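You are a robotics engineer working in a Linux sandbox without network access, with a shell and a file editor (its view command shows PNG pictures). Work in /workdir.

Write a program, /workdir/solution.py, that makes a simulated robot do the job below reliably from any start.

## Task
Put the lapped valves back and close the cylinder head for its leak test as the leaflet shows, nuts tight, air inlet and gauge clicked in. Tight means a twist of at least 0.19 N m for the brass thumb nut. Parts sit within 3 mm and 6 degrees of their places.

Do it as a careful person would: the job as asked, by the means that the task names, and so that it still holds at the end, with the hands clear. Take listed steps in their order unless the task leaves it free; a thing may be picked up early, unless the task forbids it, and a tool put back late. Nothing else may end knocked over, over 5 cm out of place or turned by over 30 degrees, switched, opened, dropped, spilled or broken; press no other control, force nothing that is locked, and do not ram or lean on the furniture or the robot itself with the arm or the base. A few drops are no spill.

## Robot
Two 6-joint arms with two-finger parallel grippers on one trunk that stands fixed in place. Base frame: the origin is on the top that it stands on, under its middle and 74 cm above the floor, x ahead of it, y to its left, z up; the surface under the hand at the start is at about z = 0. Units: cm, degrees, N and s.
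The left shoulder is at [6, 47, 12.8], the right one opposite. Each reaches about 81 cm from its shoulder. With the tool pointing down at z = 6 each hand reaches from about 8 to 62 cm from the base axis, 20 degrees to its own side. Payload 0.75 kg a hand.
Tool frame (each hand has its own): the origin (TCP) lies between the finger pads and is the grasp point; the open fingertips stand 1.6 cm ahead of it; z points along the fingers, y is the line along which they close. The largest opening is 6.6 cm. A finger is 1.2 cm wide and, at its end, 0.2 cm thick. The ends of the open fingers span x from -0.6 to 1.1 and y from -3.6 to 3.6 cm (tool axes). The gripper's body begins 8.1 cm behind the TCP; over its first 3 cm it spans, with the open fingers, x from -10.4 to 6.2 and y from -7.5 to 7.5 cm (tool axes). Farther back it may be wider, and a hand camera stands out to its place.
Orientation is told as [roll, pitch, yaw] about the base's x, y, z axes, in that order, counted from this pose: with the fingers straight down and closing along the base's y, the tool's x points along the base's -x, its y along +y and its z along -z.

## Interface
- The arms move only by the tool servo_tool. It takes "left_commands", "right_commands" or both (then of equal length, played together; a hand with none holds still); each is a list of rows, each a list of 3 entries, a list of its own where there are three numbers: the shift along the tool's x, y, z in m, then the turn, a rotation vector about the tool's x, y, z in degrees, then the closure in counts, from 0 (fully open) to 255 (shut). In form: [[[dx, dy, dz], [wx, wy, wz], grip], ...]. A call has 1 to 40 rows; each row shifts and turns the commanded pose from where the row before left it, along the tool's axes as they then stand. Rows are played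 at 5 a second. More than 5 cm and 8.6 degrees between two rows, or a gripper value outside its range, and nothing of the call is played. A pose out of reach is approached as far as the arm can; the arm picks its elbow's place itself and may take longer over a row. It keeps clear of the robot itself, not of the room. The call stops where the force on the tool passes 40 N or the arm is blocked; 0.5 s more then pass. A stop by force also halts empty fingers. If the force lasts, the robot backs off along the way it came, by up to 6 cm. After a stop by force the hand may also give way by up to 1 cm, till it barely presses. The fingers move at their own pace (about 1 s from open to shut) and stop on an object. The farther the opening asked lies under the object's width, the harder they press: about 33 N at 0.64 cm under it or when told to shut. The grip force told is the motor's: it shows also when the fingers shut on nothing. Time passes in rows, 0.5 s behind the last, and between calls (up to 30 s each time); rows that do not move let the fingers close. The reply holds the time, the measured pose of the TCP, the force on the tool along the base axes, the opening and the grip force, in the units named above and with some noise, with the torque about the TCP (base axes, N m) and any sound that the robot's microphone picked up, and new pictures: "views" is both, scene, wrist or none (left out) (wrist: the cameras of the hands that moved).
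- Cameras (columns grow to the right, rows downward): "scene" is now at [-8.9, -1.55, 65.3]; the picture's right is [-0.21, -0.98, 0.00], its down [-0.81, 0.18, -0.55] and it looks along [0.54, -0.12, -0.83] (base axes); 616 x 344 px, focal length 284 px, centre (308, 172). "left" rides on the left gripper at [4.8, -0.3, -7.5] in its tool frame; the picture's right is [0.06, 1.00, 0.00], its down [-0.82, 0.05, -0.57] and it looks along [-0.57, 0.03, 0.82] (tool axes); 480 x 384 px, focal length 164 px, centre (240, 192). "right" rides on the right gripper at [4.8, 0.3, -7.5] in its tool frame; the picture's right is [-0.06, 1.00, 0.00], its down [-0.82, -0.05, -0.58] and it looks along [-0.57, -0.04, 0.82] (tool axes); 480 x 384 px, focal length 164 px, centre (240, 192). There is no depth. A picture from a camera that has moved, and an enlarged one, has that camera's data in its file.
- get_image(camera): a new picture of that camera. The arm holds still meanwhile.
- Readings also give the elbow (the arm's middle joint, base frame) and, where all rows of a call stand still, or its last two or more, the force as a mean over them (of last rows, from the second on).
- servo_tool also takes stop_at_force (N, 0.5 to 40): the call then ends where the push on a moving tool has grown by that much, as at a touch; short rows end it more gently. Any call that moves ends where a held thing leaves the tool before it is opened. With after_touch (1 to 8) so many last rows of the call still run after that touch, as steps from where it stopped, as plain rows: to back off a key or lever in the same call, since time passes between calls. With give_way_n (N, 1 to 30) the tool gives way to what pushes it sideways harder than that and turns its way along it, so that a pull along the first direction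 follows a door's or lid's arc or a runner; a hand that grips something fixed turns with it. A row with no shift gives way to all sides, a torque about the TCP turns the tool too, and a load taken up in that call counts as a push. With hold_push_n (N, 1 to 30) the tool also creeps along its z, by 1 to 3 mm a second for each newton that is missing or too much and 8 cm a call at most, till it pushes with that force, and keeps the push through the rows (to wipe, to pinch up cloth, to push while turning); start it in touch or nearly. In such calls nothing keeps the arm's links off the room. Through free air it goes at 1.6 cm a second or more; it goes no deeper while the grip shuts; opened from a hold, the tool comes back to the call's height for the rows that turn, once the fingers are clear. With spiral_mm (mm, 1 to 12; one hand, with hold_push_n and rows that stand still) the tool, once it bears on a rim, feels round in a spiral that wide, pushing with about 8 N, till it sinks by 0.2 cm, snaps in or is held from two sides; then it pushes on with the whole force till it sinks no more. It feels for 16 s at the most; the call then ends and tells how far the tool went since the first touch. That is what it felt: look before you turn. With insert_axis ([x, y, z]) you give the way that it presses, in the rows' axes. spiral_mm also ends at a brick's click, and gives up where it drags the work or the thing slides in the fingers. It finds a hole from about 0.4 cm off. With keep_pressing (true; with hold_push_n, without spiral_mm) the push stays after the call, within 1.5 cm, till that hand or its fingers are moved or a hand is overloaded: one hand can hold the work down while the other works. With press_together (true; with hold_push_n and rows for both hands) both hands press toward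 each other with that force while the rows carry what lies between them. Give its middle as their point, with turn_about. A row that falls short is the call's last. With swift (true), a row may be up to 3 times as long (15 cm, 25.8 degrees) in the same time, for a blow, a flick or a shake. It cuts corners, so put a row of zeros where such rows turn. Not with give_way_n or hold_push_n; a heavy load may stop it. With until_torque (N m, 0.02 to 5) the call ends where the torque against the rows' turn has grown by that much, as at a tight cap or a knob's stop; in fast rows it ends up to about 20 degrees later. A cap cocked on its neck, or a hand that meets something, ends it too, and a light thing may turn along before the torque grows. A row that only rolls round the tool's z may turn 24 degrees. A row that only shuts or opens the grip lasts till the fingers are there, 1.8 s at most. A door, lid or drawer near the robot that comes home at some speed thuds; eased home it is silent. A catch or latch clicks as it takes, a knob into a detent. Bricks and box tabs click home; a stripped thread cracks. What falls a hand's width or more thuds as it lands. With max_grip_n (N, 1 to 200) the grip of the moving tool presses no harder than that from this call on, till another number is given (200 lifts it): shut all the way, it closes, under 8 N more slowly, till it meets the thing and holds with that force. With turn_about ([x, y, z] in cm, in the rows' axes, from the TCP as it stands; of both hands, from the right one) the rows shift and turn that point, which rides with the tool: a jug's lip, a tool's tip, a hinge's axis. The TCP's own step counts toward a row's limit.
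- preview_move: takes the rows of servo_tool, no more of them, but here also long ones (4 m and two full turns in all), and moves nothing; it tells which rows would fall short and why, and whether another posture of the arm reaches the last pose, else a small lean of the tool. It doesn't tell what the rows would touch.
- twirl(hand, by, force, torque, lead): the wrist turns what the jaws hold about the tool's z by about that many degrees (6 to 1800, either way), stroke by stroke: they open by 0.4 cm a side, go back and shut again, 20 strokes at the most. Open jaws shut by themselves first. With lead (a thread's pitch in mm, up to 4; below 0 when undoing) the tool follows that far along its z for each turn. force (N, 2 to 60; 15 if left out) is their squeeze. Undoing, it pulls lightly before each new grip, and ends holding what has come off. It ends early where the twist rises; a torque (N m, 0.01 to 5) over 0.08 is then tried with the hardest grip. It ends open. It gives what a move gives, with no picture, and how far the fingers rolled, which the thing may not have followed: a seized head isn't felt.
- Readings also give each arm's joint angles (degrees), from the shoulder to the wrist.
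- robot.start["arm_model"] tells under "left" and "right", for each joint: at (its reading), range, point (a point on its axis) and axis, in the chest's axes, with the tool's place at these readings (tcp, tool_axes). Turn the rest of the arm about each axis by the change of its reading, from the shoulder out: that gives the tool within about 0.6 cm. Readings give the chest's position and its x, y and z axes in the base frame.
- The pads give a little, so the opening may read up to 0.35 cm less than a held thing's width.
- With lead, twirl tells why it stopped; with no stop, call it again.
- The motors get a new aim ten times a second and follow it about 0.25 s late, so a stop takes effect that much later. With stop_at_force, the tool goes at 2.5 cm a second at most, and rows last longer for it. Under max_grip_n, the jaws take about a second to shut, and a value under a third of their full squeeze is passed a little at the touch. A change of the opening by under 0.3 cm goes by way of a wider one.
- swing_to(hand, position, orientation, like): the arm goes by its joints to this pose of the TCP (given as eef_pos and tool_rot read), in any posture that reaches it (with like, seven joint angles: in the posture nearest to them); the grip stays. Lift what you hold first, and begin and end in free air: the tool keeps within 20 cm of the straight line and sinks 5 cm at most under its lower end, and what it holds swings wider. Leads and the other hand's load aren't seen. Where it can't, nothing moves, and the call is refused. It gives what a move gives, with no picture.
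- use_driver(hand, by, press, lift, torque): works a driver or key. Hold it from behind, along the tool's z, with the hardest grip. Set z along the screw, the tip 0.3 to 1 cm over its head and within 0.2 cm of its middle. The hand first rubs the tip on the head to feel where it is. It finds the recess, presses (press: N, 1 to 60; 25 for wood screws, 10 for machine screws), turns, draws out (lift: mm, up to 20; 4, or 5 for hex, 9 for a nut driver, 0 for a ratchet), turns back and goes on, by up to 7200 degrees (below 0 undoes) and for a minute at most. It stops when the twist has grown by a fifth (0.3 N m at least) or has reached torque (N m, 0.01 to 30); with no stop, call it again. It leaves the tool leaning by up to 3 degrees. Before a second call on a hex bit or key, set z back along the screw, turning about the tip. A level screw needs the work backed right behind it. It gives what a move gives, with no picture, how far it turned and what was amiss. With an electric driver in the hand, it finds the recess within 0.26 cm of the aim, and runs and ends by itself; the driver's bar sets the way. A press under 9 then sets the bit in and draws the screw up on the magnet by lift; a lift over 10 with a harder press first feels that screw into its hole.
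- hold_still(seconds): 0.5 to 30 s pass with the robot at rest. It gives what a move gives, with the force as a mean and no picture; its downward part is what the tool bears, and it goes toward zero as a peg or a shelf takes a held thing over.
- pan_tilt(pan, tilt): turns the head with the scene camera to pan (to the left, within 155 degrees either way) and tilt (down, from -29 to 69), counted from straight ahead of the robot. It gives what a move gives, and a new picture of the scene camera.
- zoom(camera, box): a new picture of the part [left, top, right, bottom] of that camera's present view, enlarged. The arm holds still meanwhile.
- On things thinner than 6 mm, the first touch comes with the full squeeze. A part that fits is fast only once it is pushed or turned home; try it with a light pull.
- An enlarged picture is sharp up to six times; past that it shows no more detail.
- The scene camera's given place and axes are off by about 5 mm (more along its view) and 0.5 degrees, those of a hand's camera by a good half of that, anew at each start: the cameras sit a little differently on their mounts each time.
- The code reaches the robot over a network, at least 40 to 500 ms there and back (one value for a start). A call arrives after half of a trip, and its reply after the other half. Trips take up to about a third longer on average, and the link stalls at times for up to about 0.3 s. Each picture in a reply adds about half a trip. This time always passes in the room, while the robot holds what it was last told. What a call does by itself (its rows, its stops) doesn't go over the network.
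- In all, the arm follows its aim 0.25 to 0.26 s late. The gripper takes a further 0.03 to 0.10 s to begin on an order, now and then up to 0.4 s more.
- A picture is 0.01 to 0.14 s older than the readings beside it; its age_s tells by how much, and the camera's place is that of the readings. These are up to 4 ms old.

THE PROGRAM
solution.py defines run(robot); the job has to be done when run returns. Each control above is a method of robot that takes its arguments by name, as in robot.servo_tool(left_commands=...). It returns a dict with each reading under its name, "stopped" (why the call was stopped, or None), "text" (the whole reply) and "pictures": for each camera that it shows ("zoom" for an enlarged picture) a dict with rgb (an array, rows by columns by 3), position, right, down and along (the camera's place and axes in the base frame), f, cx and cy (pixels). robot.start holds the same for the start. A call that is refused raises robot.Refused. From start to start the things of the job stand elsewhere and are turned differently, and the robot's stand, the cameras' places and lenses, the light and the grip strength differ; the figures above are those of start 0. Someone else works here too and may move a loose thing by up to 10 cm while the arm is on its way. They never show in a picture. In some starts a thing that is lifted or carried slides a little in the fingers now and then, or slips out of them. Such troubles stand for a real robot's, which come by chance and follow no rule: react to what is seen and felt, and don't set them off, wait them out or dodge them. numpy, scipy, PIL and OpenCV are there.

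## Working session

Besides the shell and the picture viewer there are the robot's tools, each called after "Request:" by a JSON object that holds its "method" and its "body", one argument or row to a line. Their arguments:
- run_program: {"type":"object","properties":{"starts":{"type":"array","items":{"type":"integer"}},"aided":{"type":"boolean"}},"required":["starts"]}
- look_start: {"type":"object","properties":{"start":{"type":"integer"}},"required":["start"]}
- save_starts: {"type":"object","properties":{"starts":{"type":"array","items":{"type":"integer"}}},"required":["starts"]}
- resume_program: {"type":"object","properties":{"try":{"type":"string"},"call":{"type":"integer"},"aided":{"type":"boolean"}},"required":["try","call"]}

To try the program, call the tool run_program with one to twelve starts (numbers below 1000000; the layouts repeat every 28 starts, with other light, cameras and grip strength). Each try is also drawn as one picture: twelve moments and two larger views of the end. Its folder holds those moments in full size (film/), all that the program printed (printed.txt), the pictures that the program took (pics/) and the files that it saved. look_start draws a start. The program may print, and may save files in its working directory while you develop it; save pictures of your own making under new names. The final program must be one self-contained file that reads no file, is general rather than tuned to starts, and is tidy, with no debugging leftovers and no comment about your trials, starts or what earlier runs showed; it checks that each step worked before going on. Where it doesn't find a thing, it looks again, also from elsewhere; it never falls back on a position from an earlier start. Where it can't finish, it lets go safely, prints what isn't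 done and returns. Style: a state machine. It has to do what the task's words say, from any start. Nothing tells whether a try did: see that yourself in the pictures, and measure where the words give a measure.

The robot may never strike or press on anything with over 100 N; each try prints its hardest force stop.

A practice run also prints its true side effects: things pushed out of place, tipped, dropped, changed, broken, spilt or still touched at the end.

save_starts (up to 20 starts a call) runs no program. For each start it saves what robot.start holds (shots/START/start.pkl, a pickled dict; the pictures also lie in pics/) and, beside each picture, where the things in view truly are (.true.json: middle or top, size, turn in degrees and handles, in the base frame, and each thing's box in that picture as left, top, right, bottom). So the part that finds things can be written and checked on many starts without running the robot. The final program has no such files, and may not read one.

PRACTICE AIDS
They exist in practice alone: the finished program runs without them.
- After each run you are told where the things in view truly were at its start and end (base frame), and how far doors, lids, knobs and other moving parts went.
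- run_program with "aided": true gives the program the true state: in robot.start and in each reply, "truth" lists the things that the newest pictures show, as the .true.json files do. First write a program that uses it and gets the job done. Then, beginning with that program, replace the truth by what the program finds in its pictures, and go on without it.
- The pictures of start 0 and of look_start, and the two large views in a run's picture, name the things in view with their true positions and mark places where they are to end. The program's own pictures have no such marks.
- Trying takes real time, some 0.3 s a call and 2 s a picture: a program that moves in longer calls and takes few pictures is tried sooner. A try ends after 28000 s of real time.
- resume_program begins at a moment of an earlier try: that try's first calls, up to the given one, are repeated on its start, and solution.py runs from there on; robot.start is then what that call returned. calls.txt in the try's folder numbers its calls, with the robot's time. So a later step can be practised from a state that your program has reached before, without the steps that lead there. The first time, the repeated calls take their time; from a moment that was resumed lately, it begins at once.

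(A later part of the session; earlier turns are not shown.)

```bash
cd /workdir; cat src/30_edges.py src/35_shapes.py src/40_models.py
```

```text
# --------------------------------------------------------------------------------------------
# Pictures, and the fitting of a shape's edges to them
# --------------------------------------------------------------------------------------------


class View:
    """A picture with its camera's pose in the frame in which things are to be measured."""

    BINS = 8

    def __init__(self, picture, camera=None, hidden=None):
        self.rgb = picture["rgb"]
        self.f = picture["f"]
        self.centre = np.array([picture["cx"], picture["cy"]]) - 0.5
        self.size = np.array(self.rgb.shape[1::-1])
        self.camera = camera_pose(picture) if camera is None else camera
        self.lab = cv2.cvtColor(self.rgb.astype(np.float32) / 255, cv2.COLOR_RGB2Lab)
        smooth = cv2.GaussianBlur(self.lab, (0, 0), 1.0)
        self.dx = cv2.Scharr(smooth, -1, 1, 0, scale=1 / 32)
        self.dy = cv2.Scharr(smooth, -1, 0, 1, scale=1 / 32)
        self.hidden = np.zeros(self.rgb.shape[:2], np.uint8) if hidden is None else hidden
        self.energy = np.sqrt((self.dx ** 2 + self.dy ** 2).sum(-1))
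        self.grain = max(float(np.percentile(np.r_[self.energy[self.hidden == 0][::7], 1.0], 30)), 0.1)
        self.hidden[[0, 1, -2, -1]] = self.hidden[:, [0, 1, -2, -1]] = 1
        self.responses = {}

    @property
    def eye(self):
        return self.camera[:3, 3]

    def project(self, points):
        local = (np.asarray(points, float) - self.eye) @ self.camera[:3, :3]
        return self.f * local[..., :2] / np.maximum(local[..., 2:], 0.1) + self.centre

    def rays(self, pixels):
        local = (np.asarray(pixels, float) - self.centre) / self.f
        return unit(np.concatenate([local, np.ones_like(local[..., :1])], -1) @ self.camera[:3, :3].T)

    def on_plane(self, pixels, z):
        rays = self.rays(pixels)
        return self.eye + rays * (z - self.eye[2]) / np.minimum(rays[..., 2:], -0.05)

    def scale_at(self, point):
        """Pixels per cm."""
        return self.f / max((point - self.eye) @ self.camera[:3, 2], 1.0)

    def hide(self, points, margin=3):
        """Leave out what lies behind the convex body with these corners."""
        hull = cv2.convexHull(np.round(self.project(points)).clip(-20000, 20000).astype(np.int32))
        cv2.fillConvexPoly(self.hidden, hull, 1)
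        cv2.polylines(self.hidden, [hull], True, 1, 2 * int(margin) + 1)

    def lookup(self, image, pixels):
        at = np.clip(np.rint(pixels), 0, self.size - 1).astype(int)
        return image[at[..., 1], at[..., 0]]

    def shows(self, pixels):
        return self.lookup(self.hidden, pixels) == 0

    def response(self, slack):
        """For each direction and pixel, how well an edge within slack pixels has that normal."""
        slack = int(round(slack))
        if slack not in self.responses:
            xx, yy, xy = (self.dx ** 2).sum(-1), (self.dy ** 2).sum(-1), (self.dx * self.dy).sum(-1)
            strength = (xx + yy) / (xx + yy + (4 * self.grain) ** 2) * (self.hidden == 0)
            normal = 0.5 * np.arctan2(2 * xy, xx - yy)
            disc = cv2.getStructuringElement(cv2.MORPH_ELLIPSE, (2 * slack + 1, 2 * slack + 1))
            layers = [cv2.dilate((strength * np.cos(normal - np.pi * k / self.BINS) ** 16).astype(np.float32), disc)
                      for k in range(self.BINS)]
            layers = [layer - cv2.blur(layer, (8 * slack + 17,) * 2) for layer in layers]
            self.responses[slack] = np.stack(layers, -1) * (self.hidden == 0)[..., None]
        return self.responses[slack]

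    def find_edges(self, pixels, normals, signs, reach):
        """Offset of the likeliest edge along each normal, and its weight from 0 to 1."""
        steps = np.arange(-np.ceil(reach) - 1, np.ceil(reach) + 1.1, dtype=np.float32)
        at = (pixels[:, None] + steps[None, :, None] * normals[:, None]).astype(np.float32)
        dx, dy = (cv2.remap(d, at[..., 0], at[..., 1], cv2.INTER_LINEAR) for d in (self.dx, self.dy))
        across = dx * normals[:, None, :1] + dy * normals[:, None, 1:]
        power = (across ** 2).sum(-1)
        height = np.sqrt(power)
        quality = (power / ((dx ** 2 + dy ** 2).sum(-1) + 1e-9)) ** 4 * power / (power + (4 * self.grain) ** 2)
        quality *= (across[..., 0] * signs[:, None] >= 0) * self.shows(at)
        peak = (height[:, 1:-1] >= height[:, :-2]) & (height[:, 1:-1] > height[:, 2:])
        merit = (quality * height ** 0.3 * np.exp(-(steps / reach) ** 2))[:, 1:-1] * peak
        row, best = np.arange(len(pixels)), merit.argmax(1) + 1
        before, top, after = height[row, best - 1], height[row, best], height[row, best + 1]
        fraction = np.clip(0.5 * (after - before) / np.maximum(2 * top - before - after, 1e-6), -0.5, 0.5)
        return steps[best] + fraction, quality[row, best] * (merit.max(1) > 0)


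def camera_pose(picture):
    axes = np.array([picture["right"], picture["down"], picture["along"]]).T
    return pose(picture["position"], Rotation.from_matrix(axes).as_matrix())


def outline(shape, placed, view):
    """The edges of a placed shape that the view can show: points, pixels, normals and signs."""
    points, tangents, signs = shape.edges(apply(inverse(placed), view.eye))
    world = apply(placed, points)
    pixels = view.project(world)
    along = view.project(apply(placed, points + 0.01 * tangents)) - pixels
    keep = view.shows(pixels) & (np.linalg.norm(along, axis=1) > 1e-3 * view.scale_at(placed[:3, 3]))
    normals = unit(along[keep]) @ [[0.0, 1.0], [-1.0, 0.0]]
    return points[keep], pixels[keep], normals, signs[keep]


def edge_terms(shape, placed, view, reach):
    """Offsets of the picture's edges, their weights, and how a nudge of the shape moves them."""
    points, pixels, normals, signs = outline(shape, placed, view)
    if len(points) == 0:
        return np.zeros(0), np.zeros(0), np.zeros((0, 6))
    offsets, weights = view.find_edges(pixels, normals, signs, reach)
    to_camera = inverse(view.camera) @ placed
    local = apply(to_camera, points)
    depth = np.maximum(local[:, 2:], 0.1)
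    slope = np.hstack([normals, -(normals * local[:, :2]).sum(1, keepdims=True) / depth]) * view.f / depth
    slope = slope @ to_camera[:3, :3]
    return offsets, weights, np.hstack([slope, np.radians(np.cross(points, slope))])


def leeway(shift, twist, frame=None):
    """Stiffness that holds a pose within these spreads along and about the axes of a frame on it."""
    frame = pose() if frame is None else frame
    into = frame[:3, :3].T
    lever = into @ np.radians(np.cross(np.eye(3), frame[:3, 3])).T
    scaled = np.block([[into, lever], [np.zeros((3, 3)), into]])
    scaled /= np.r_[np.broadcast_to(shift, 3), np.broadcast_to(twist, 3)][:, None]
    return scaled.T @ scaled


def fit(shape, guess, views, stiffness, reaches=(8, 6, 4, 3, 2.5, 2, 2), expected=None):
    """Move the shape till its edges lie on those of the pictures.

    The stiffness ties it to the expected pose (by default the guess). Returns the pose and the
    share of edges that were found on it.
    """
    expected = guess if expected is None else expected
    placed, share = guess, 0.0
    for reach in reaches:
        terms = [edge_terms(shape, placed, view, reach) for view in views]
        offsets, weights, slopes = (np.concatenate(part) for part in zip(*terms))
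        if len(offsets) < 12:
            return placed, 0.0
        pull, step = stiffness @ difference(placed, expected), np.zeros(6)
        independent = min(1.0, 25 * len(views) / len(offsets))
        for width in (0.6 * reach, 0.4 * reach, 0.3 * reach):
            misfit = offsets - slopes @ step
            trust = independent * weights / (1 + (misfit / width) ** 2) ** 2 / (0.3 + 0.5 * width ** 2)
            step = np.linalg.solve(slopes.T @ (trust[:, None] * slopes) + stiffness, slopes.T @ (trust * offsets) + pull)
        placed = nudged(placed, step)
        share = float(np.mean(weights * np.exp(-((offsets - slopes @ step) / 1.5) ** 2)))
    return placed, share


def sweep(shape, placed, view, radius, slack, count=1):
    """Slide the shape's outline over the picture; the best matches as (score, pose)."""
    _, pixels, normals, _ = outline(shape, placed, view)
    if len(pixels) < 12:
        return []
    pixels, normals = pixels[::len(pixels) // 160 + 1], normals[::len(normals) // 160 + 1]
    bins = np.rint(np.arctan2(normals[:, 1], normals[:, 0]) * View.BINS / np.pi).astype(int) % View.BINS
    radius, stride = int(radius), max(int(slack), 1)
    response = np.pad(view.response(slack), ((radius, radius), (radius, radius), (0, 0)))
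    span = 2 * radius + 1
    scores = sum(response[y:y + span:stride, x:x + span:stride, k]
                 for (x, y), k in zip(np.rint(pixels).astype(int), bins)) / len(pixels)
    middle, found = pixels.mean(0), []
    for _ in range(count):
        y, x = np.unravel_index(scores.argmax(), scores.shape)
        swing = turn_between(view.rays(middle), view.rays(middle + np.array([x, y]) * stride - radius))
        found.append((float(scores[y, x]), pose(view.eye, swing) @ shifted(placed, -view.eye)))
        scores[max(y - 2, 0):y + 3, max(x - 2, 0):x + 3] = -1
    return found
# --------------------------------------------------------------------------------------------
# Shapes. edges(eye) gives points, tangents and signs (1: darker on the tangent's left, 0: either)
# of what an eye can see; blocks(points, eye) tells which points the shape hides from it.
# --------------------------------------------------------------------------------------------


def ring(centre, radius, sign=0, pitch=0.2):
    count = max(int(2 * np.pi * radius / pitch), 12)
    angles = (np.arange(count) + 0.5) * 2 * np.pi / count
    out = np.c_[np.cos(angles), np.sin(angles), np.zeros(count)]
    return np.asarray(centre) + radius * out, np.cross(EZ, out), np.full(count, sign)


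def stroke(a, b, sign=0, pitch=0.2, trim=0.0, count=None):
    a, b = np.asarray(a, float), np.asarray(b, float)
    way = unit(b - a)
    a, b = a + trim * way, b - trim * way
    count = count or max(int(np.linalg.norm(b - a) / pitch + 0.5), 1)
    return a + (b - a) * (np.arange(count)[:, None] + 0.5) / count, np.tile(way, (count, 1)), np.full(count, sign)


def joined(pieces):
    return tuple(np.concatenate(column) for column in zip(*pieces))


def chosen(piece, keep):
    return tuple(column[keep] for column in piece)


class Lathe:
    """A turned body: (radius, height) up its z axis, and the rims that show as (radius, height[, sign])."""

    def __init__(self, profile, rims, pitch=0.15):
        self.radii, self.heights = np.array(profile, float).T
        self.rims = joined([ring([0, 0, z], r, *sign, pitch=pitch) for r, z, *sign in rims])
        self.pitch = pitch

    def radius(self, z):
        return np.interp(z, self.heights, self.radii, left=-1, right=-1)

    def flanks(self, eye):
        out, pieces = max(np.hypot(eye[0], eye[1]), 1e-6), []
        for r0, z0, r1, z1 in zip(self.radii, self.heights, self.radii[1:], self.heights[1:]):
            if z1 - z0 < 0.12:
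                continue
            cosine = (r0 + (r1 - r0) / (z1 - z0) * (eye[2] - z0)) / out
            for side in (1, -1) if abs(cosine) < 0.95 else ():
                way = level(heading(eye) + side * np.degrees(np.arccos(cosine)))
                pieces.append(stroke(way * r0 + EZ * z0, way * r1 + EZ * z1, count=int((z1 - z0) / self.pitch) + 1))
        return pieces

    def edges(self, eye):
        piece = joined([self.rims] + self.flanks(eye))
        return chosen(piece, ~self.blocks(piece[0], eye))

    def blocks(self, points, eye, skin=0.025):
        way = eye - points
        levels = np.r_[self.heights[:-1] + skin, self.heights[1:] - skin]
        nearest = -(points[:, :2] * way[:, :2]).sum(1) / np.maximum((way[:, :2] ** 2).sum(1), 1e-9)
        rise = np.where(np.abs(way[:, 2:]) < 1e-6, 1e-6, way[:, 2:])
        t = np.c_[(levels - points[:, 2:]) / rise, nearest]
        at = points[:, None] + t[..., None] * way[:, None]
        radius = np.minimum(self.radius(at[..., 2] - 0.9 * skin), self.radius(at[..., 2] + 0.9 * skin))
        return ((np.hypot(at[..., 0], at[..., 1]) < radius - skin) & (t > 0) & (t < 1)).any(1)

    def distance(self, points):
        """Distance of points from the body, below 0 inside."""
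        r, z = np.hypot(points[:, 0], points[:, 1])[:, None], points[:, 2:]
        wide = np.maximum(self.radii[:-1], self.radii[1:])[np.diff(self.heights) > 0.02]
        low, high = (h[np.diff(self.heights) > 0.02] for h in (self.heights[:-1], self.heights[1:]))
        return corner_distance(r - wide, np.maximum(low - z, z - high)).min(1)

    def hulls(self):
        """Corners of convex bodies that together make up this one."""
        angles = np.arange(12) * np.pi / 6
        hoops = [np.c_[r * np.cos(angles), r * np.sin(angles), np.full(12, z)] for r, z in zip(self.radii, self.heights)]
        return [np.vstack(pair) for pair in zip(hoops, hoops[1:])]


def corner_distance(a, b):
    """Distance from the region where both distances are below 0."""
    return np.hypot(np.maximum(a, 0), np.maximum(b, 0)) + np.minimum(np.maximum(a, b), 0)


class Slab:
    """A convex outline (counterclockwise) between two heights, with round holes (x, y, radius)."""

    def __init__(self, corners, low, high, holes=(), trim=0.0, pitch=0.3, hole_sign=0):
        self.corners, self.low, self.high, self.holes = np.array(corners, float), low, high, holes
        ends = np.roll(self.corners, -1, 0)
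        self.outward = unit(ends - self.corners) @ [[0.0, -1.0], [1.0, 0.0]]
        self.limits = (self.outward * self.corners).sum(1)
        self.top, self.bottom = (
            joined([stroke([*a, z], [*b, z], pitch=pitch, trim=trim) for a, b in zip(self.corners, ends)])
            for z in (high, low))
        self.top = joined([self.top] + [ring([x, y, high], r, hole_sign, 0.7 * pitch) for x, y, r in holes])

    def edges(self, eye):
        points, tangents, _ = self.bottom
        way = unit(eye - points)
        walls = (np.cross(tangents, EZ) * way).sum(1) * (self.high - self.low)
        return joined([self.top, chosen(self.bottom, walls > 0.12)])

    def across(self, points):
        distance = (points[..., :2] @ self.outward.T - self.limits).max(-1)
        for x, y, r in self.holes:
            distance = np.maximum(distance, r - np.hypot(points[..., 0] - x, points[..., 1] - y))
        return distance

    def blocks(self, points, eye, skin=0.025):
        way = eye - points
        rise = np.where(np.abs(way[:, 2:]) < 1e-6, 1e-6, way[:, 2:])
        t = (np.linspace(self.low + skin, self.high, 2 + int(self.high - self.low)) - points[:, 2:]) / rise
        return ((self.across(points[:, None] + t[..., None] * way[:, None]) < -skin) & (t > 1e-4) & (t < 1)).any(1)

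    def distance(self, points):
        return corner_distance(self.across(points), np.maximum(self.low - points[:, 2], points[:, 2] - self.high))

    def hulls(self):
        return [np.vstack([np.c_[self.corners, np.full(len(self.corners), z)] for z in (self.low, self.high)])]


def box(x0, x1, y0, y1, low, high, **options):
    return Slab([[x0, y0], [x1, y0], [x1, y1], [x0, y1]], low, high, **options)


class Lines:
    """Edges that hide nothing."""

    def __init__(self, pieces):
        self.piece = joined(pieces)

    def edges(self, eye):
        return self.piece

    def blocks(self, points, eye):
        return np.zeros(len(points), bool)

    def distance(self, points):
        return np.full(len(points), np.inf)

    def hulls(self):
        return []


class Group:
    """Shapes, each with its pose, that hide one another. The screens hide but show no edges."""

    def __init__(self, members, screens=()):
        self.members = [m if isinstance(m, tuple) else (m, pose()) for m in members]
        self.bodies = self.members + [m if isinstance(m, tuple) else (m, pose()) for m in screens]
        self.into = [inverse(placed) for _, placed in self.bodies]

    def edges(self, eye):
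        pieces = []
        for (shape, placed), into in zip(self.members, self.into):
            points, tangents, signs = shape.edges(apply(into, eye))
            pieces.append((apply(placed, points), tangents @ placed[:3, :3].T, signs))
        piece = joined(pieces)
        return chosen(piece, ~self.blocks(piece[0], eye))

    def blocks(self, points, eye):
        return np.any([shape.blocks(apply(into, points), apply(into, eye))
                       for (shape, _), into in zip(self.bodies, self.into)], 0)

    def distance(self, points):
        return np.min([shape.distance(apply(into, points)) for (shape, _), into in zip(self.bodies, self.into)], 0)

    def hulls(self):
        return [apply(placed, hull) for shape, placed in self.bodies for hull in shape.hulls()]
# --------------------------------------------------------------------------------------------
# The cylinder head. Its frame: the origin on the deck in the middle of the chamber, y toward
# the chain tunnel.
# --------------------------------------------------------------------------------------------

DECK_HEIGHT = 10.2
DOWEL_STUDS = [(-2.7, -2.9), (3.3, 3.3)]
PLAIN_STUDS = [(-2.7, 3.5), (3.3, -2.6)]
STUDS = DOWEL_STUDS + PLAIN_STUDS
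STUD_TOP = 2.6
STUD = Lathe([(0.386, 0), (0.386, STUD_TOP - 0.09), (0.297, STUD_TOP)], [(0.297, STUD_TOP)], pitch=0.25)
DECK = Lines(
    [ring([0, 0, 0], 2.738, 1, 0.25), ring([3.992, 7.799, 0], 0.309, 1)]
    + [ring([x, y, 0], 0.698) for x, y in DOWEL_STUDS] + [ring([x, y, 0], 0.466) for x, y in PLAIN_STUDS]
    + [stroke([*a, 0], [*b, 0], 1, 0.25, 0.45) for a, b in [
        ((-4.685, 5.119), (4.277, 5.119)), ((4.277, 5.119), (4.277, 6.681)),
        ((4.277, 6.681), (-4.685, 6.681)), ((-4.685, 6.681), (-4.685, 5.119))]]
    + [stroke([*a, 0], [*b, 0], 0, 0.3) for a, b in [
        ((5.246, 7.335), (4.641, -2.249)), ((-3.947, -2.836), (-4.293, 3.13)), ((-4.792, 7.452), (1.565, 7.787)),
        ((-5.612, 4.89), (-5.612, 6.553)), ((0, -3.518), (-2.054, -4.213)), ((1.076, -3.466), (2.543, -3.945))]])
HEAD = Group([DECK] + [(STUD, pose([x, y, 0])) for x, y in STUDS])
CASTING = Group([box(-5.8, 5.4, -4.4, 8.3, -DECK_HEIGHT, 0), box(-6.0, 6.0, -6.4, 9.3, -DECK_HEIGHT, -1.4),
                 box(-7.5, 7.5, -7.5, 10.7, -DECK_HEIGHT, -9.0), box(-8.4, 9.4, 1.4, 3.1, -3.1, -1.9),
                 box(0, 8.8, -2.9, -2.0, -2.9, -2.0), box(-8.4, 0, -2.9, -1.9, -5.9, -5.0)])

# --------------------------------------------------------------------------------------------
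# The parts. The origin of each is in the middle of its foot, with z up as it sits when fitted;
# seal and plate have the head's x and y.
# --------------------------------------------------------------------------------------------


def valve_shape(r):
    profile = [(0.245, 0), (0.245, 5.5), (0.31, 5.9), (0.44, 6.2), (r - 0.2, 6.44), (r, 6.65), (r, 6.8)]
    return Lathe(profile, [(0.22, 0), (0.245, 5.0), (r - 0.2, 6.44), (r, 6.65), (r, 6.8)], 0.12)


LARGE_VALVE, SMALL_VALVE = valve_shape(1.245), valve_shape(1.045)
DOWEL = Lathe([(0.595, 0), (0.595, 2)], [(0.595, 0), (0.595, 2), (0.44, 2, 1), (0.44, 0, -1)], 0.1)
NUT = Lathe([(0.85, 0), (0.85, 1.7), (1.2, 1.7), (1.2, 3.1), (1.11, 3.2)], [(0.85, 0), (1.2, 1.7), (1.11, 3.2)])
INLET = Lathe([(0.445, 0), (0.445, 1.15), (0.695, 1.15), (0.695, 3.1), (0.37, 3.1), (0.37, 4.3)],
              [(0.445, 0), (0.695, 1.15), (0.695, 3.1), (0.37, 3.1), (0.37, 4.3)], 0.1)
GAUGE = Lathe([(0.45, 0), (0.45, 1.15), (0.62, 1.15), (0.62, 2.9), (2.1, 2.9), (2.1, 4.86), (1.875, 5)],
              [(0.45, 0), (0.62, 1.15), (2.1, 2.9), (2.1, 4.86), (1.875, 5, -1)])
COVER_OUTLINE = [(-4.1, -4.2), (4.6, -4.2), (4.6, 4.7), (1.2, 6.6), (-0.8, 6.6), (-4.1, 4.7)]
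PORTS = [(0.2, -1.7), (0.2, 1.7)]
SEAL = Slab(COVER_OUTLINE, 0, 0.3, [(x, y, 0.645) for x, y in DOWEL_STUDS] + [(x, y, 0.455) for x, y in PLAIN_STUDS]
            + [(0, 0, 2.67)], trim=0.6)
PLATE = Group([Slab(COVER_OUTLINE, 0, 1.2, [(x, y, 0.66) for x, y in DOWEL_STUDS]
                    + [(x, y, 0.48) for x, y in PLAIN_STUDS], trim=0.6),
               box(-0.88, 1.29, -2.79, 2.79, 1.2, 2.8, holes=[(x, y, 0.58) for x, y in PORTS], trim=0.3)])

PEG = Lathe([(0.34, 0), (0.34, 0.65)], [(0.3, 0.65)], 0.3)
NUT_BOARD = Group([box(-6.8, 2.8, -7.1, 7.1, 0, 0.8, pitch=0.5),
                   box(2.8, 6.8, -7.1, 7.1, 0, 1.7, holes=[(4.8, 1.6, 0.5), (4.8, -4.4, 0.5)], pitch=0.5)]
                  + [(PEG, pose([x, y, 0.8])) for x, y in [(-4.6, -5.1), (-4.6, 0), (-4.6, 5.1), (0.4, 5.1)]])
VALVE_BLOCK = Group([box(-4.35, 0.75, -6, 6, 0, 0.8, pitch=0.5),
                     box(0.75, 4.35, -6, 6, 0, 3.2, holes=[(2.55, 3, 0.3), (2.55, -3, 0.3)], pitch=0.5)]
                    + [(PEG, pose([-2.25, y, 0.8])) for y in (-3, 3)])
SEAL_REST = Group([box(-5, 5, y - 0.4, y + 0.4, 0, 1.2) for y in (-3.6, 3.6)]
                  + [box(x - 0.4, x + 0.4, -3.2, 3.2, 0, 0.5) for x in (-4.6, 4.6)])
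```

```bash
cd /workdir; cat src/45_gripper.py src/50_kinds.py src/55_bench.py src/60_sight.py
```

```text
# --------------------------------------------------------------------------------------------
# The gripper, in the tool frame
# --------------------------------------------------------------------------------------------

PAD_MIDDLE, FINGER_END = 0.3, 1.6
FINGER_SECTIONS = [(1.6, -0.15, 0.87, 0.25), (-3.6, -1.4, 2.35, 2.35), (-5.3, -2.0, 3.7, 2.8), (-8.0, -2.0, 2.6, 2.9)]
HAND_BLOCKS = [((-2.7, 2.7), (-7.7, 7.7), (-11.5, -8.0)), ((2.7, 6.2), (-1.3, 1.3), (-10.0, -7.2)),
               ((-10.4, -2.7), (-2.3, 2.3), (-14.5, -9.0)), ((-3.5, 3.5), (-3.5, 3.5), (-23.0, -11.5))]
FINGER_SHADOWS = [[(-0.15, 0, 1.6), (0.87, 0, 1.6), (0.87, 0.2, 1.6), (2.2, 0, -3.6), (2.2, 2.35, -3.6), (-1.4, 0, -3.6)],
                  [(3.25, 0.6, -5.3), (3.25, 4.5, -5.3), (2.2, 0, -3.6), (-1.4, 0, -3.6), (-2, 0, -8), (-2, 6, -8)]]


def finger_corners(gap, side):
    """The four corners of each section of one finger."""
    return np.array([[[x, side * (gap / 2 + y), z] for x, y in ((x0, 0), (x1, 0), (x1, thick), (x0, thick))]
                     for z, x0, x1, thick in FINGER_SECTIONS])


def finger_skin():
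    """Points on the skin of one shut finger, set closer toward its end."""
    corners, points = finger_corners(0, 1), []
    for z in np.r_[np.arange(1.6, -1.7, -0.4), np.arange(-2.3, -8, -0.8)]:
        loop = np.array([np.interp(-z, -corners[:, 0, 2], column) for column in corners.reshape(-1, 12).T])
        loop = loop.reshape(4, 3)
        points += [loop + t * (np.roll(loop, 1, 0) - loop) for t in (0, 1 / 3, 2 / 3)]
    return np.vstack(points)


def block_points(spans, pitch=1.6):
    axes = [np.linspace(low, high, int((high - low) / pitch) + 2) for low, high in spans]
    points = np.stack(np.meshgrid(*axes), -1).reshape(-1, 3)
    return points[(np.isclose(points, points.min(0)) | np.isclose(points, points.max(0))).any(1)]


FINGER_SKIN = finger_skin()
HAND_POINTS = np.vstack([block_points(spans) for spans in HAND_BLOCKS])


def finger_points(gap):
    finger = FINGER_SKIN + EY * gap / 2
    return np.vstack([finger, finger * [1, -1, 1]])


def finger_marks(gap):
    """The edges of the pads that a hand's own camera sees."""
    lines = [((-0.12, 1.58), (0.84, 1.58)), ((-0.12, 1.58), (-0.65, -1.4)), ((0.84, 1.58), (1.2, 0.1)),
             ((0.43, -0.56), (0.25, -1.6)), ((0.43, -0.56), (0.71, -1.6))]
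    return Lines([stroke([a[0], side * gap / 2, a[1]], [b[0], side * gap / 2, b[1]], pitch=0.08, trim=0.08)
                  for a, b in lines for side in (1, -1)])
# --------------------------------------------------------------------------------------------
# Kinds of things and the ways to hold them
# --------------------------------------------------------------------------------------------


class Hold:
    """A grip: the tool's pose in the thing's frame, the width between the pads, and a cost."""

    def __init__(self, centre, across, lean, depth, width, cost):
        """The pads meet centre, depth cm from their ends; the tool leans from the thing's axis."""
        rotation = turn(EZ * (across - 90)) @ TOOL_DOWN @ turn(EY * lean)
        self.tool = pose(centre - rotation @ [PAD_MIDDLE, 0, FINGER_END - depth], rotation)
        self.centre, self.width, self.cost = centre, width, cost
        self.style = (tuple(centre), lean, depth)


class Kind:
    """A sort of thing.

    grips: (centre, heading of the line between the pads or None for any, width, cost).
    depths: how far the fingers may reach past a grip's centre, the best first.
    """

    def __init__(self, name, shape, grips=(), depths=(), best_lean=0):
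        self.name, self.shape, self.grips, self.depths, self.best_lean = name, shape, grips, depths, best_lean
        self.round = isinstance(shape, Lathe)
        self.corners = np.vstack(shape.hulls())
        self.middle = (self.corners.min(0) + self.corners.max(0)) / 2
        self.radius = float(np.linalg.norm(self.corners - self.middle, axis=1).max())

    def holds(self, placed):
        """The holds that come from above on a thing that lies like this."""
        up = placed[2, :3]
        level_line = heading(np.cross(EZ, up)) if abs(up[2]) < 0.97 else 0.0
        for centre, across, width, cost in self.grips:
            lines = level_line + np.arange(0, 360, 15) if across is None else (across, across + 180)
            for line in (a for a in lines if abs(level(a) @ up) < 0.55):
                for lean in np.arange(-172.5, 181, 7.5):
                    axis = turn(EZ * (line - 90)) @ TOOL_DOWN @ turn(EY * lean)[:, 2]
                    tilt = angle_between(axis, -up)
                    for rank, depth in enumerate(self.depths if tilt < 57 else ()):
                        extra = 0.4 * rank + (tilt / 50) ** 2 + 3 * (level(line) @ up) ** 2
                        yield Hold(np.array(centre, float), line, lean, depth, width, cost + extra)


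def axis_grips(*grips):
    return [((0, 0, height), None, width, cost) for height, width, cost in grips]


LARGE = Kind("large valve", LARGE_VALVE, axis_grips((6.7, 2.49, 0)), (0.8, 0.55), 57)
SMALL = Kind("small valve", SMALL_VALVE, axis_grips((6.7, 2.09, 0)), (0.7, 0.5), 57)
DOWELS = Kind("dowel", DOWEL, axis_grips((1.55, 1.2, 0), (1.0, 1.2, 1)), (0.45, 0.3))
SEALS = Kind("seal", SEAL, [((0.2, 4.63, 0.15), 90, 3.93, 0), ((3.63, 0.4, 0.15), 0, 1.95, 0.5),
                            ((-3.38, 0.4, 0.15), 0, 1.45, 0.8), ((0, -3.43, 0.15), 90, 1.55, 1.5)], (0.45, 0.1))
PLATES = Kind("plate", PLATE, [((0.2, 0.6, 2.2), 0, 2.17, 0)], (0.65, 0.3))
NUTS = Kind("thumb nut", NUT, axis_grips((2.6, 2.4, 0), (0.9, 1.7, 1.5)), (0.55, 0.3))
INLETS = Kind("air inlet", INLET, axis_grips((2.4, 1.39, 0)), (0.7, 0.45))
GAUGES = Kind("gauge", GAUGE, axis_grips((4.0, 4.2, 0)), (0.8, 0.4))
NUT_BOARDS, VALVE_BLOCKS = Kind("nut board", NUT_BOARD), Kind("valve block", VALVE_BLOCK)
SEAL_RESTS, CASTINGS = Kind("seal rest", SEAL_REST), Kind("cylinder head", CASTING)
STUDS_KIND = Kind("stud", STUD)


class Thing:
    def __init__(self, kind, placed):
        self.kind, self.pose = kind, placed

    @property
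    def middle(self):
        return apply(self.pose, self.kind.middle)
# --------------------------------------------------------------------------------------------
# The bench: what stands where, and ways for the arms between it
# --------------------------------------------------------------------------------------------

MAST_RADIUS = 5.0
LEAFLET_FOOT, LEAFLET_SLOPE, LEAFLET_TOP = 54.6, 0.3, 27.5
UNSEEN_HEIGHT = 6.5


class Bench:
    def __init__(self):
        self.head = None
        self.loose = []
        self.fitted = []

    def fixed(self):
        """The head with all that is on it; fitted things have their poses in the head's frame."""
        return ([Thing(CASTINGS, self.head)] + [Thing(STUDS_KIND, self.head @ pose([x, y, 0])) for x, y in STUDS]
                + [Thing(thing.kind, self.head @ thing.pose) for thing in self.fitted])

    def obstacles(self, without=None):
        return self.fixed() + [thing for thing in self.loose if thing is not without]

    def assembly(self):
        return Group([HEAD] + [(thing.kind.shape, thing.pose) for thing in self.fitted if thing.pose[2, 3] > -3])


def clearance(points, pads, obstacles, floor=0.0, enough=2.5):
    """Least distance from padded points to the bench top, the mast, the leaflets and the obstacles."""
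    x, y, z = points.T
    leaflet = corner_distance((LEAFLET_FOOT + LEAFLET_SLOPE * z - x) * 0.95, z - LEAFLET_TOP)
    least = min(enough, (np.minimum.reduce([z - floor, np.hypot(x, y) - MAST_RADIUS, leaflet]) - pads).min())
    for thing in obstacles:
        near = np.linalg.norm(points - thing.middle, axis=1) - pads < thing.kind.radius + least
        if near.any():
            least = min(least, (thing.kind.shape.distance(apply(inverse(thing.pose), points[near])) - pads[near]).min())
    return float(least)


def arm_clearance(hand, q, gap, obstacles, load=None, floor=0.0):
    """Clearance of the arm at these joint angles; load is a thing with its pose in the tool frame."""
    carried = np.zeros((0, 3)) if load is None else apply(load.pose, load.kind.corners)
    slim, links = np.vstack([finger_points(gap), carried]), hand.links(q)
    points = np.vstack([apply(hand.tool_at(q), np.vstack([slim, HAND_POINTS])), links])
    pads = np.r_[np.zeros(len(slim)), np.full(len(HAND_POINTS), 0.4), np.full(len(links), 3.5)]
    return clearance(points, pads, obstacles, floor)


def raised(hand, q, height):
    """Joint angles on a way up: straight while that is in reach, then by the shoulder."""
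    tool, way = hand.tool_at(q), [q]
    for lift in np.arange(2.0, height + 0.1, 2.0):
        upright = hand.joints_for(shifted(tool, EZ * lift))
        if joint_margin(upright) < 4 or np.abs(upright - way[-1]).max() > 12:
            out = np.linalg.norm((tool[:3, 3] - SHOULDERS[hand.side])[:2])
            upright = way[-1] - np.eye(6)[1] * np.degrees(2.0 / max(out, 20))
            tool = shifted(hand.tool_at(upright), -EZ * lift)
        way.append(upright)
    return way


def between(hand, a, b, pace=4.0):
    """Joint angles from a to b, the tool going by about pace cm from one to the next."""
    sweep_length = np.abs(b - a) @ [0.8, 0.8, 0.6, 0.35, 0.35, 0.0]
    count = int(max(sweep_length * 0.7 / pace, np.abs(b - a)[3:].sum() / 7.5)) + 1
    return list(np.linspace(a, b, count + 1)[1:])


def route(hand, goal, obstacles, load=None):
    """A way in joint angles that rises, crosses over everything and comes down."""
    gap = hand.gap if load is not None else FULL_GAP

    def climb(q):
        way = raised(hand, q, 24)
        free = next((k for k, p in enumerate(way)
                     if arm_clearance(hand, p, gap, obstacles, load, UNSEEN_HEIGHT) > 1.2), len(way) - 1)
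        return way, free

    (up, first), (down, last) = climb(hand.q), climb(goal)
    for more in (0, 1, 2, 4, 6, 9, 12):
        a, b = min(first + more, len(up) - 1), min(last + more, len(down) - 1)
        crossing = between(hand, up[a], down[b], 2.5)
        if all(arm_clearance(hand, q, gap, obstacles, load, UNSEEN_HEIGHT - 1) > 1.0 for q in crossing):
            return up[1:a + 1] + between(hand, up[a], down[b]) + down[:b][::-1]
    folded = [np.r_[q[0], -25, 85, 0, 100, q[5]] for q in (hand.q, goal)]
    stops = [up[first + 1 if first + 1 < len(up) else first]] + folded + [down[min(last + 3, len(down) - 1)]]
    crossing = [q for a, b in zip(stops, stops[1:]) for q in between(hand, a, b)]
    return up[1:first + 2] + crossing + down[:min(last + 3, len(down) - 1)][::-1]
# --------------------------------------------------------------------------------------------
# Looking with the hands' cameras, and calibrating the arms by it
# --------------------------------------------------------------------------------------------


def zoom_box(lens, camera, points, most=6.0):
    """The part of a camera's picture that takes in these points."""
    size = np.array(lens["rgb"].shape[1::-1], float)
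    local = apply(inverse(camera), points)
    pixels = np.clip(lens["f"] * local[:, :2] / np.maximum(local[:, 2:], 0.5) + [lens["cx"], lens["cy"]], 0, size)
    span = size * np.clip((np.ptp(pixels, axis=0) / size).max(), 1 / most, 1)
    corner = np.clip((pixels.min(0) + pixels.max(0) - span) / 2, 0, size - span)
    return np.r_[corner, np.minimum(corner + span, size)].tolist()


def surround(points, margin):
    return np.vstack([points + margin * step for step in np.vstack([np.eye(3), -np.eye(3)])])


def snapshot(hand, points, most=5.0):
    """A picture of these points by the hand's camera, with the fingers left out."""
    box_ = zoom_box(hand.robot.start["pictures"][hand.side], hand.tool @ hand.mount(), points, most)
    picture = hand.robot.zoom(camera=hand.side, box=box_)["pictures"]["zoom"]
    hand.q = hand.picture_joints(picture)
    view = View(picture, hand.tool @ hand.mount())
    for side, corners in itertools.product((1, -1), FINGER_SHADOWS):
        finger = (corners + EY * max(hand.gap, 0) / 2) * [1, side, 1]
        view.hide(apply(hand.tool, finger), 0.03 * view.scale_at(hand.tool[:3, 3]) + 2)
    return view


def locate(shape, guesses, views, stiffness, radius, count=3):
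    """The best fit of a shape within radius cm of one of the guesses, and the share of its edges found."""
    view, starts = views[-1], []
    for guess in guesses:
        pixels = radius * view.scale_at(guess[:3, 3])
        slack = int(np.clip(pixels / 14, 1, 4))
        starts += [(score, start, guess) for score, start in sweep(shape, guess, view, pixels + 2, slack, count)]
    best = guesses[0], 0.0
    for _, start, guess in sorted(starts, key=lambda entry: -entry[0])[:count + 1]:
        reaches = (2 * slack + 2, 1.5 * slack + 2, 3, 3, 2.5, 2)
        best = max(best, fit(shape, start, views, stiffness, reaches, guess), key=lambda result: result[1])
    return best


def certainty(shape, placed, view, floor):
    """Weights for the six directions of a nudge, by how well the view pins the shape down."""
    offsets, weights, slopes = edge_terms(shape, placed, view, 2)
    weights = weights / (1 + (offsets / 0.8) ** 2) ** 2
    doubt = 1.5 ** 2 * np.linalg.inv(slopes.T @ (weights[:, None] * slopes) + 0.01 * np.eye(6))
    return np.linalg.cholesky(np.linalg.inv(doubt + np.diag(np.repeat(floor, 3)) ** 2)).T


class Calibration:
    """Finds a hand's errors from its camera's views of its own fingers and of the head."""

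    SPREAD = np.r_[[1.5, 1.0, 1.0, 2, 2, 2.5], [0.4] * 4, [0.3] * 6, [1.0, 0.5, 0.5]]
    MIDDLE = np.array([0.0, 1.8, 0.5])

    def __init__(self, hand, bench):
        self.hand, self.bench = hand, bench
        self.of_fingers, self.of_head = [], []

    def viewpoints(self, count):
        """Joint angles, as unlike as may be, from which the camera sees the deck."""
        hand, obstacles = self.hand, self.bench.obstacles()
        target, found = apply(self.bench.head, self.MIDDLE), []
        outward = heading(target - SHOULDERS[hand.side])
        for distance in (17, 22, 28, 35):
            for lean, way, roll in itertools.product((0, 20, 40, 60), range(0, 360, 45), range(0, 360, 30)):
                rotation = turn(level(outward + way) * lean) @ turn(EZ * (outward + roll)) @ TOOL_DOWN
                sight = rotation @ unit([-0.3, 0, 1])
                q = hand.joints_for(pose(target - distance * sight - rotation @ hand.mount()[:3, 3], rotation))
                if (lean or not way) and sight[2] < -0.68 and joint_margin(q) > 8 and abs(q[3]) < 70 and abs(q[5]) < 125:
                    found.append(q)
            if len(found) > 60:
                break
        weights, picked = np.array([2, 2, 2, 1.2, 1.5, 0.4]), []
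        while found and len(picked) < count:
            apart = [min(np.linalg.norm((q - p) * weights) for p in picked) if picked else -np.abs(q[3:6:2]).sum()
                     for q in found]
            q = found.pop(int(np.argmax(apart)))
            if arm_clearance(hand, q, FULL_GAP, obstacles) > 2.4:
                picked.append(q)
        return picked[:1] + sorted(picked[1:], key=lambda q: q[5])

    def see_fingers(self):
        hand, marks = self.hand, finger_marks(self.hand.gap)
        view = snapshot(hand, surround(apply(hand.tool, marks.piece[0]), 0.9))
        view.hidden[3:-3, 3:-3] = 0
        tool, share = locate(marks, [hand.tool], [view], leeway(0.3, 0.4), 0.9)
        if share > 0.45:
            self.of_fingers.append((inverse(view.camera) @ tool, certainty(marks, tool, view, (0.03, 0.5))))
            self.solve()

    def see_head(self):
        hand, head, shape = self.hand, self.bench.head, self.bench.assembly()
        doubt = (3.5, 1.5, 0.8)[min(len(self.of_head), 2)]
        view = snapshot(hand, surround(apply(head, DECK.piece[0]), doubt))
        guesses = [nudged(head, [0, 0, 0, 0, 0, yaw]) for yaw in ((0, -4, 4) if doubt > 3 else (0,))]
        seen, share = locate(shape, guesses, [view], leeway(doubt, 4), doubt)
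        seen, share = fit(shape, seen, [view], leeway(1, 4), (6, 4, 3, 2, 2))
        if share > 0.45:
            self.of_head.append((hand.q, inverse(view.camera) @ seen, certainty(shape, seen, view, (0.025, 0.06))))
            self.solve()
        return share

    def misfit(self, errors):
        hand = self.hand
        mount = hand.mount(errors)
        terms = [weights @ difference(mount @ seen, pose()) for seen, weights in self.of_fingers]
        terms += [weights @ difference(hand.tool_at(q, errors) @ mount @ seen, self.bench.head)
                  for q, seen, weights in self.of_head]
        return np.concatenate([np.arcsinh(term / 4) * 4 for term in terms] + [errors / self.SPREAD])

    def solve(self):
        self.hand.errors = least_squares(self.misfit, self.hand.errors, max_nfev=12).x

    def run(self, count):
        for k, q in enumerate(self.viewpoints(count)):
            self.hand.follow(route(self.hand, q, self.bench.obstacles()))
            if k in (0, 2):
                self.see_fingers()
            self.see_head()
        return len(self.of_head) >= 3
```

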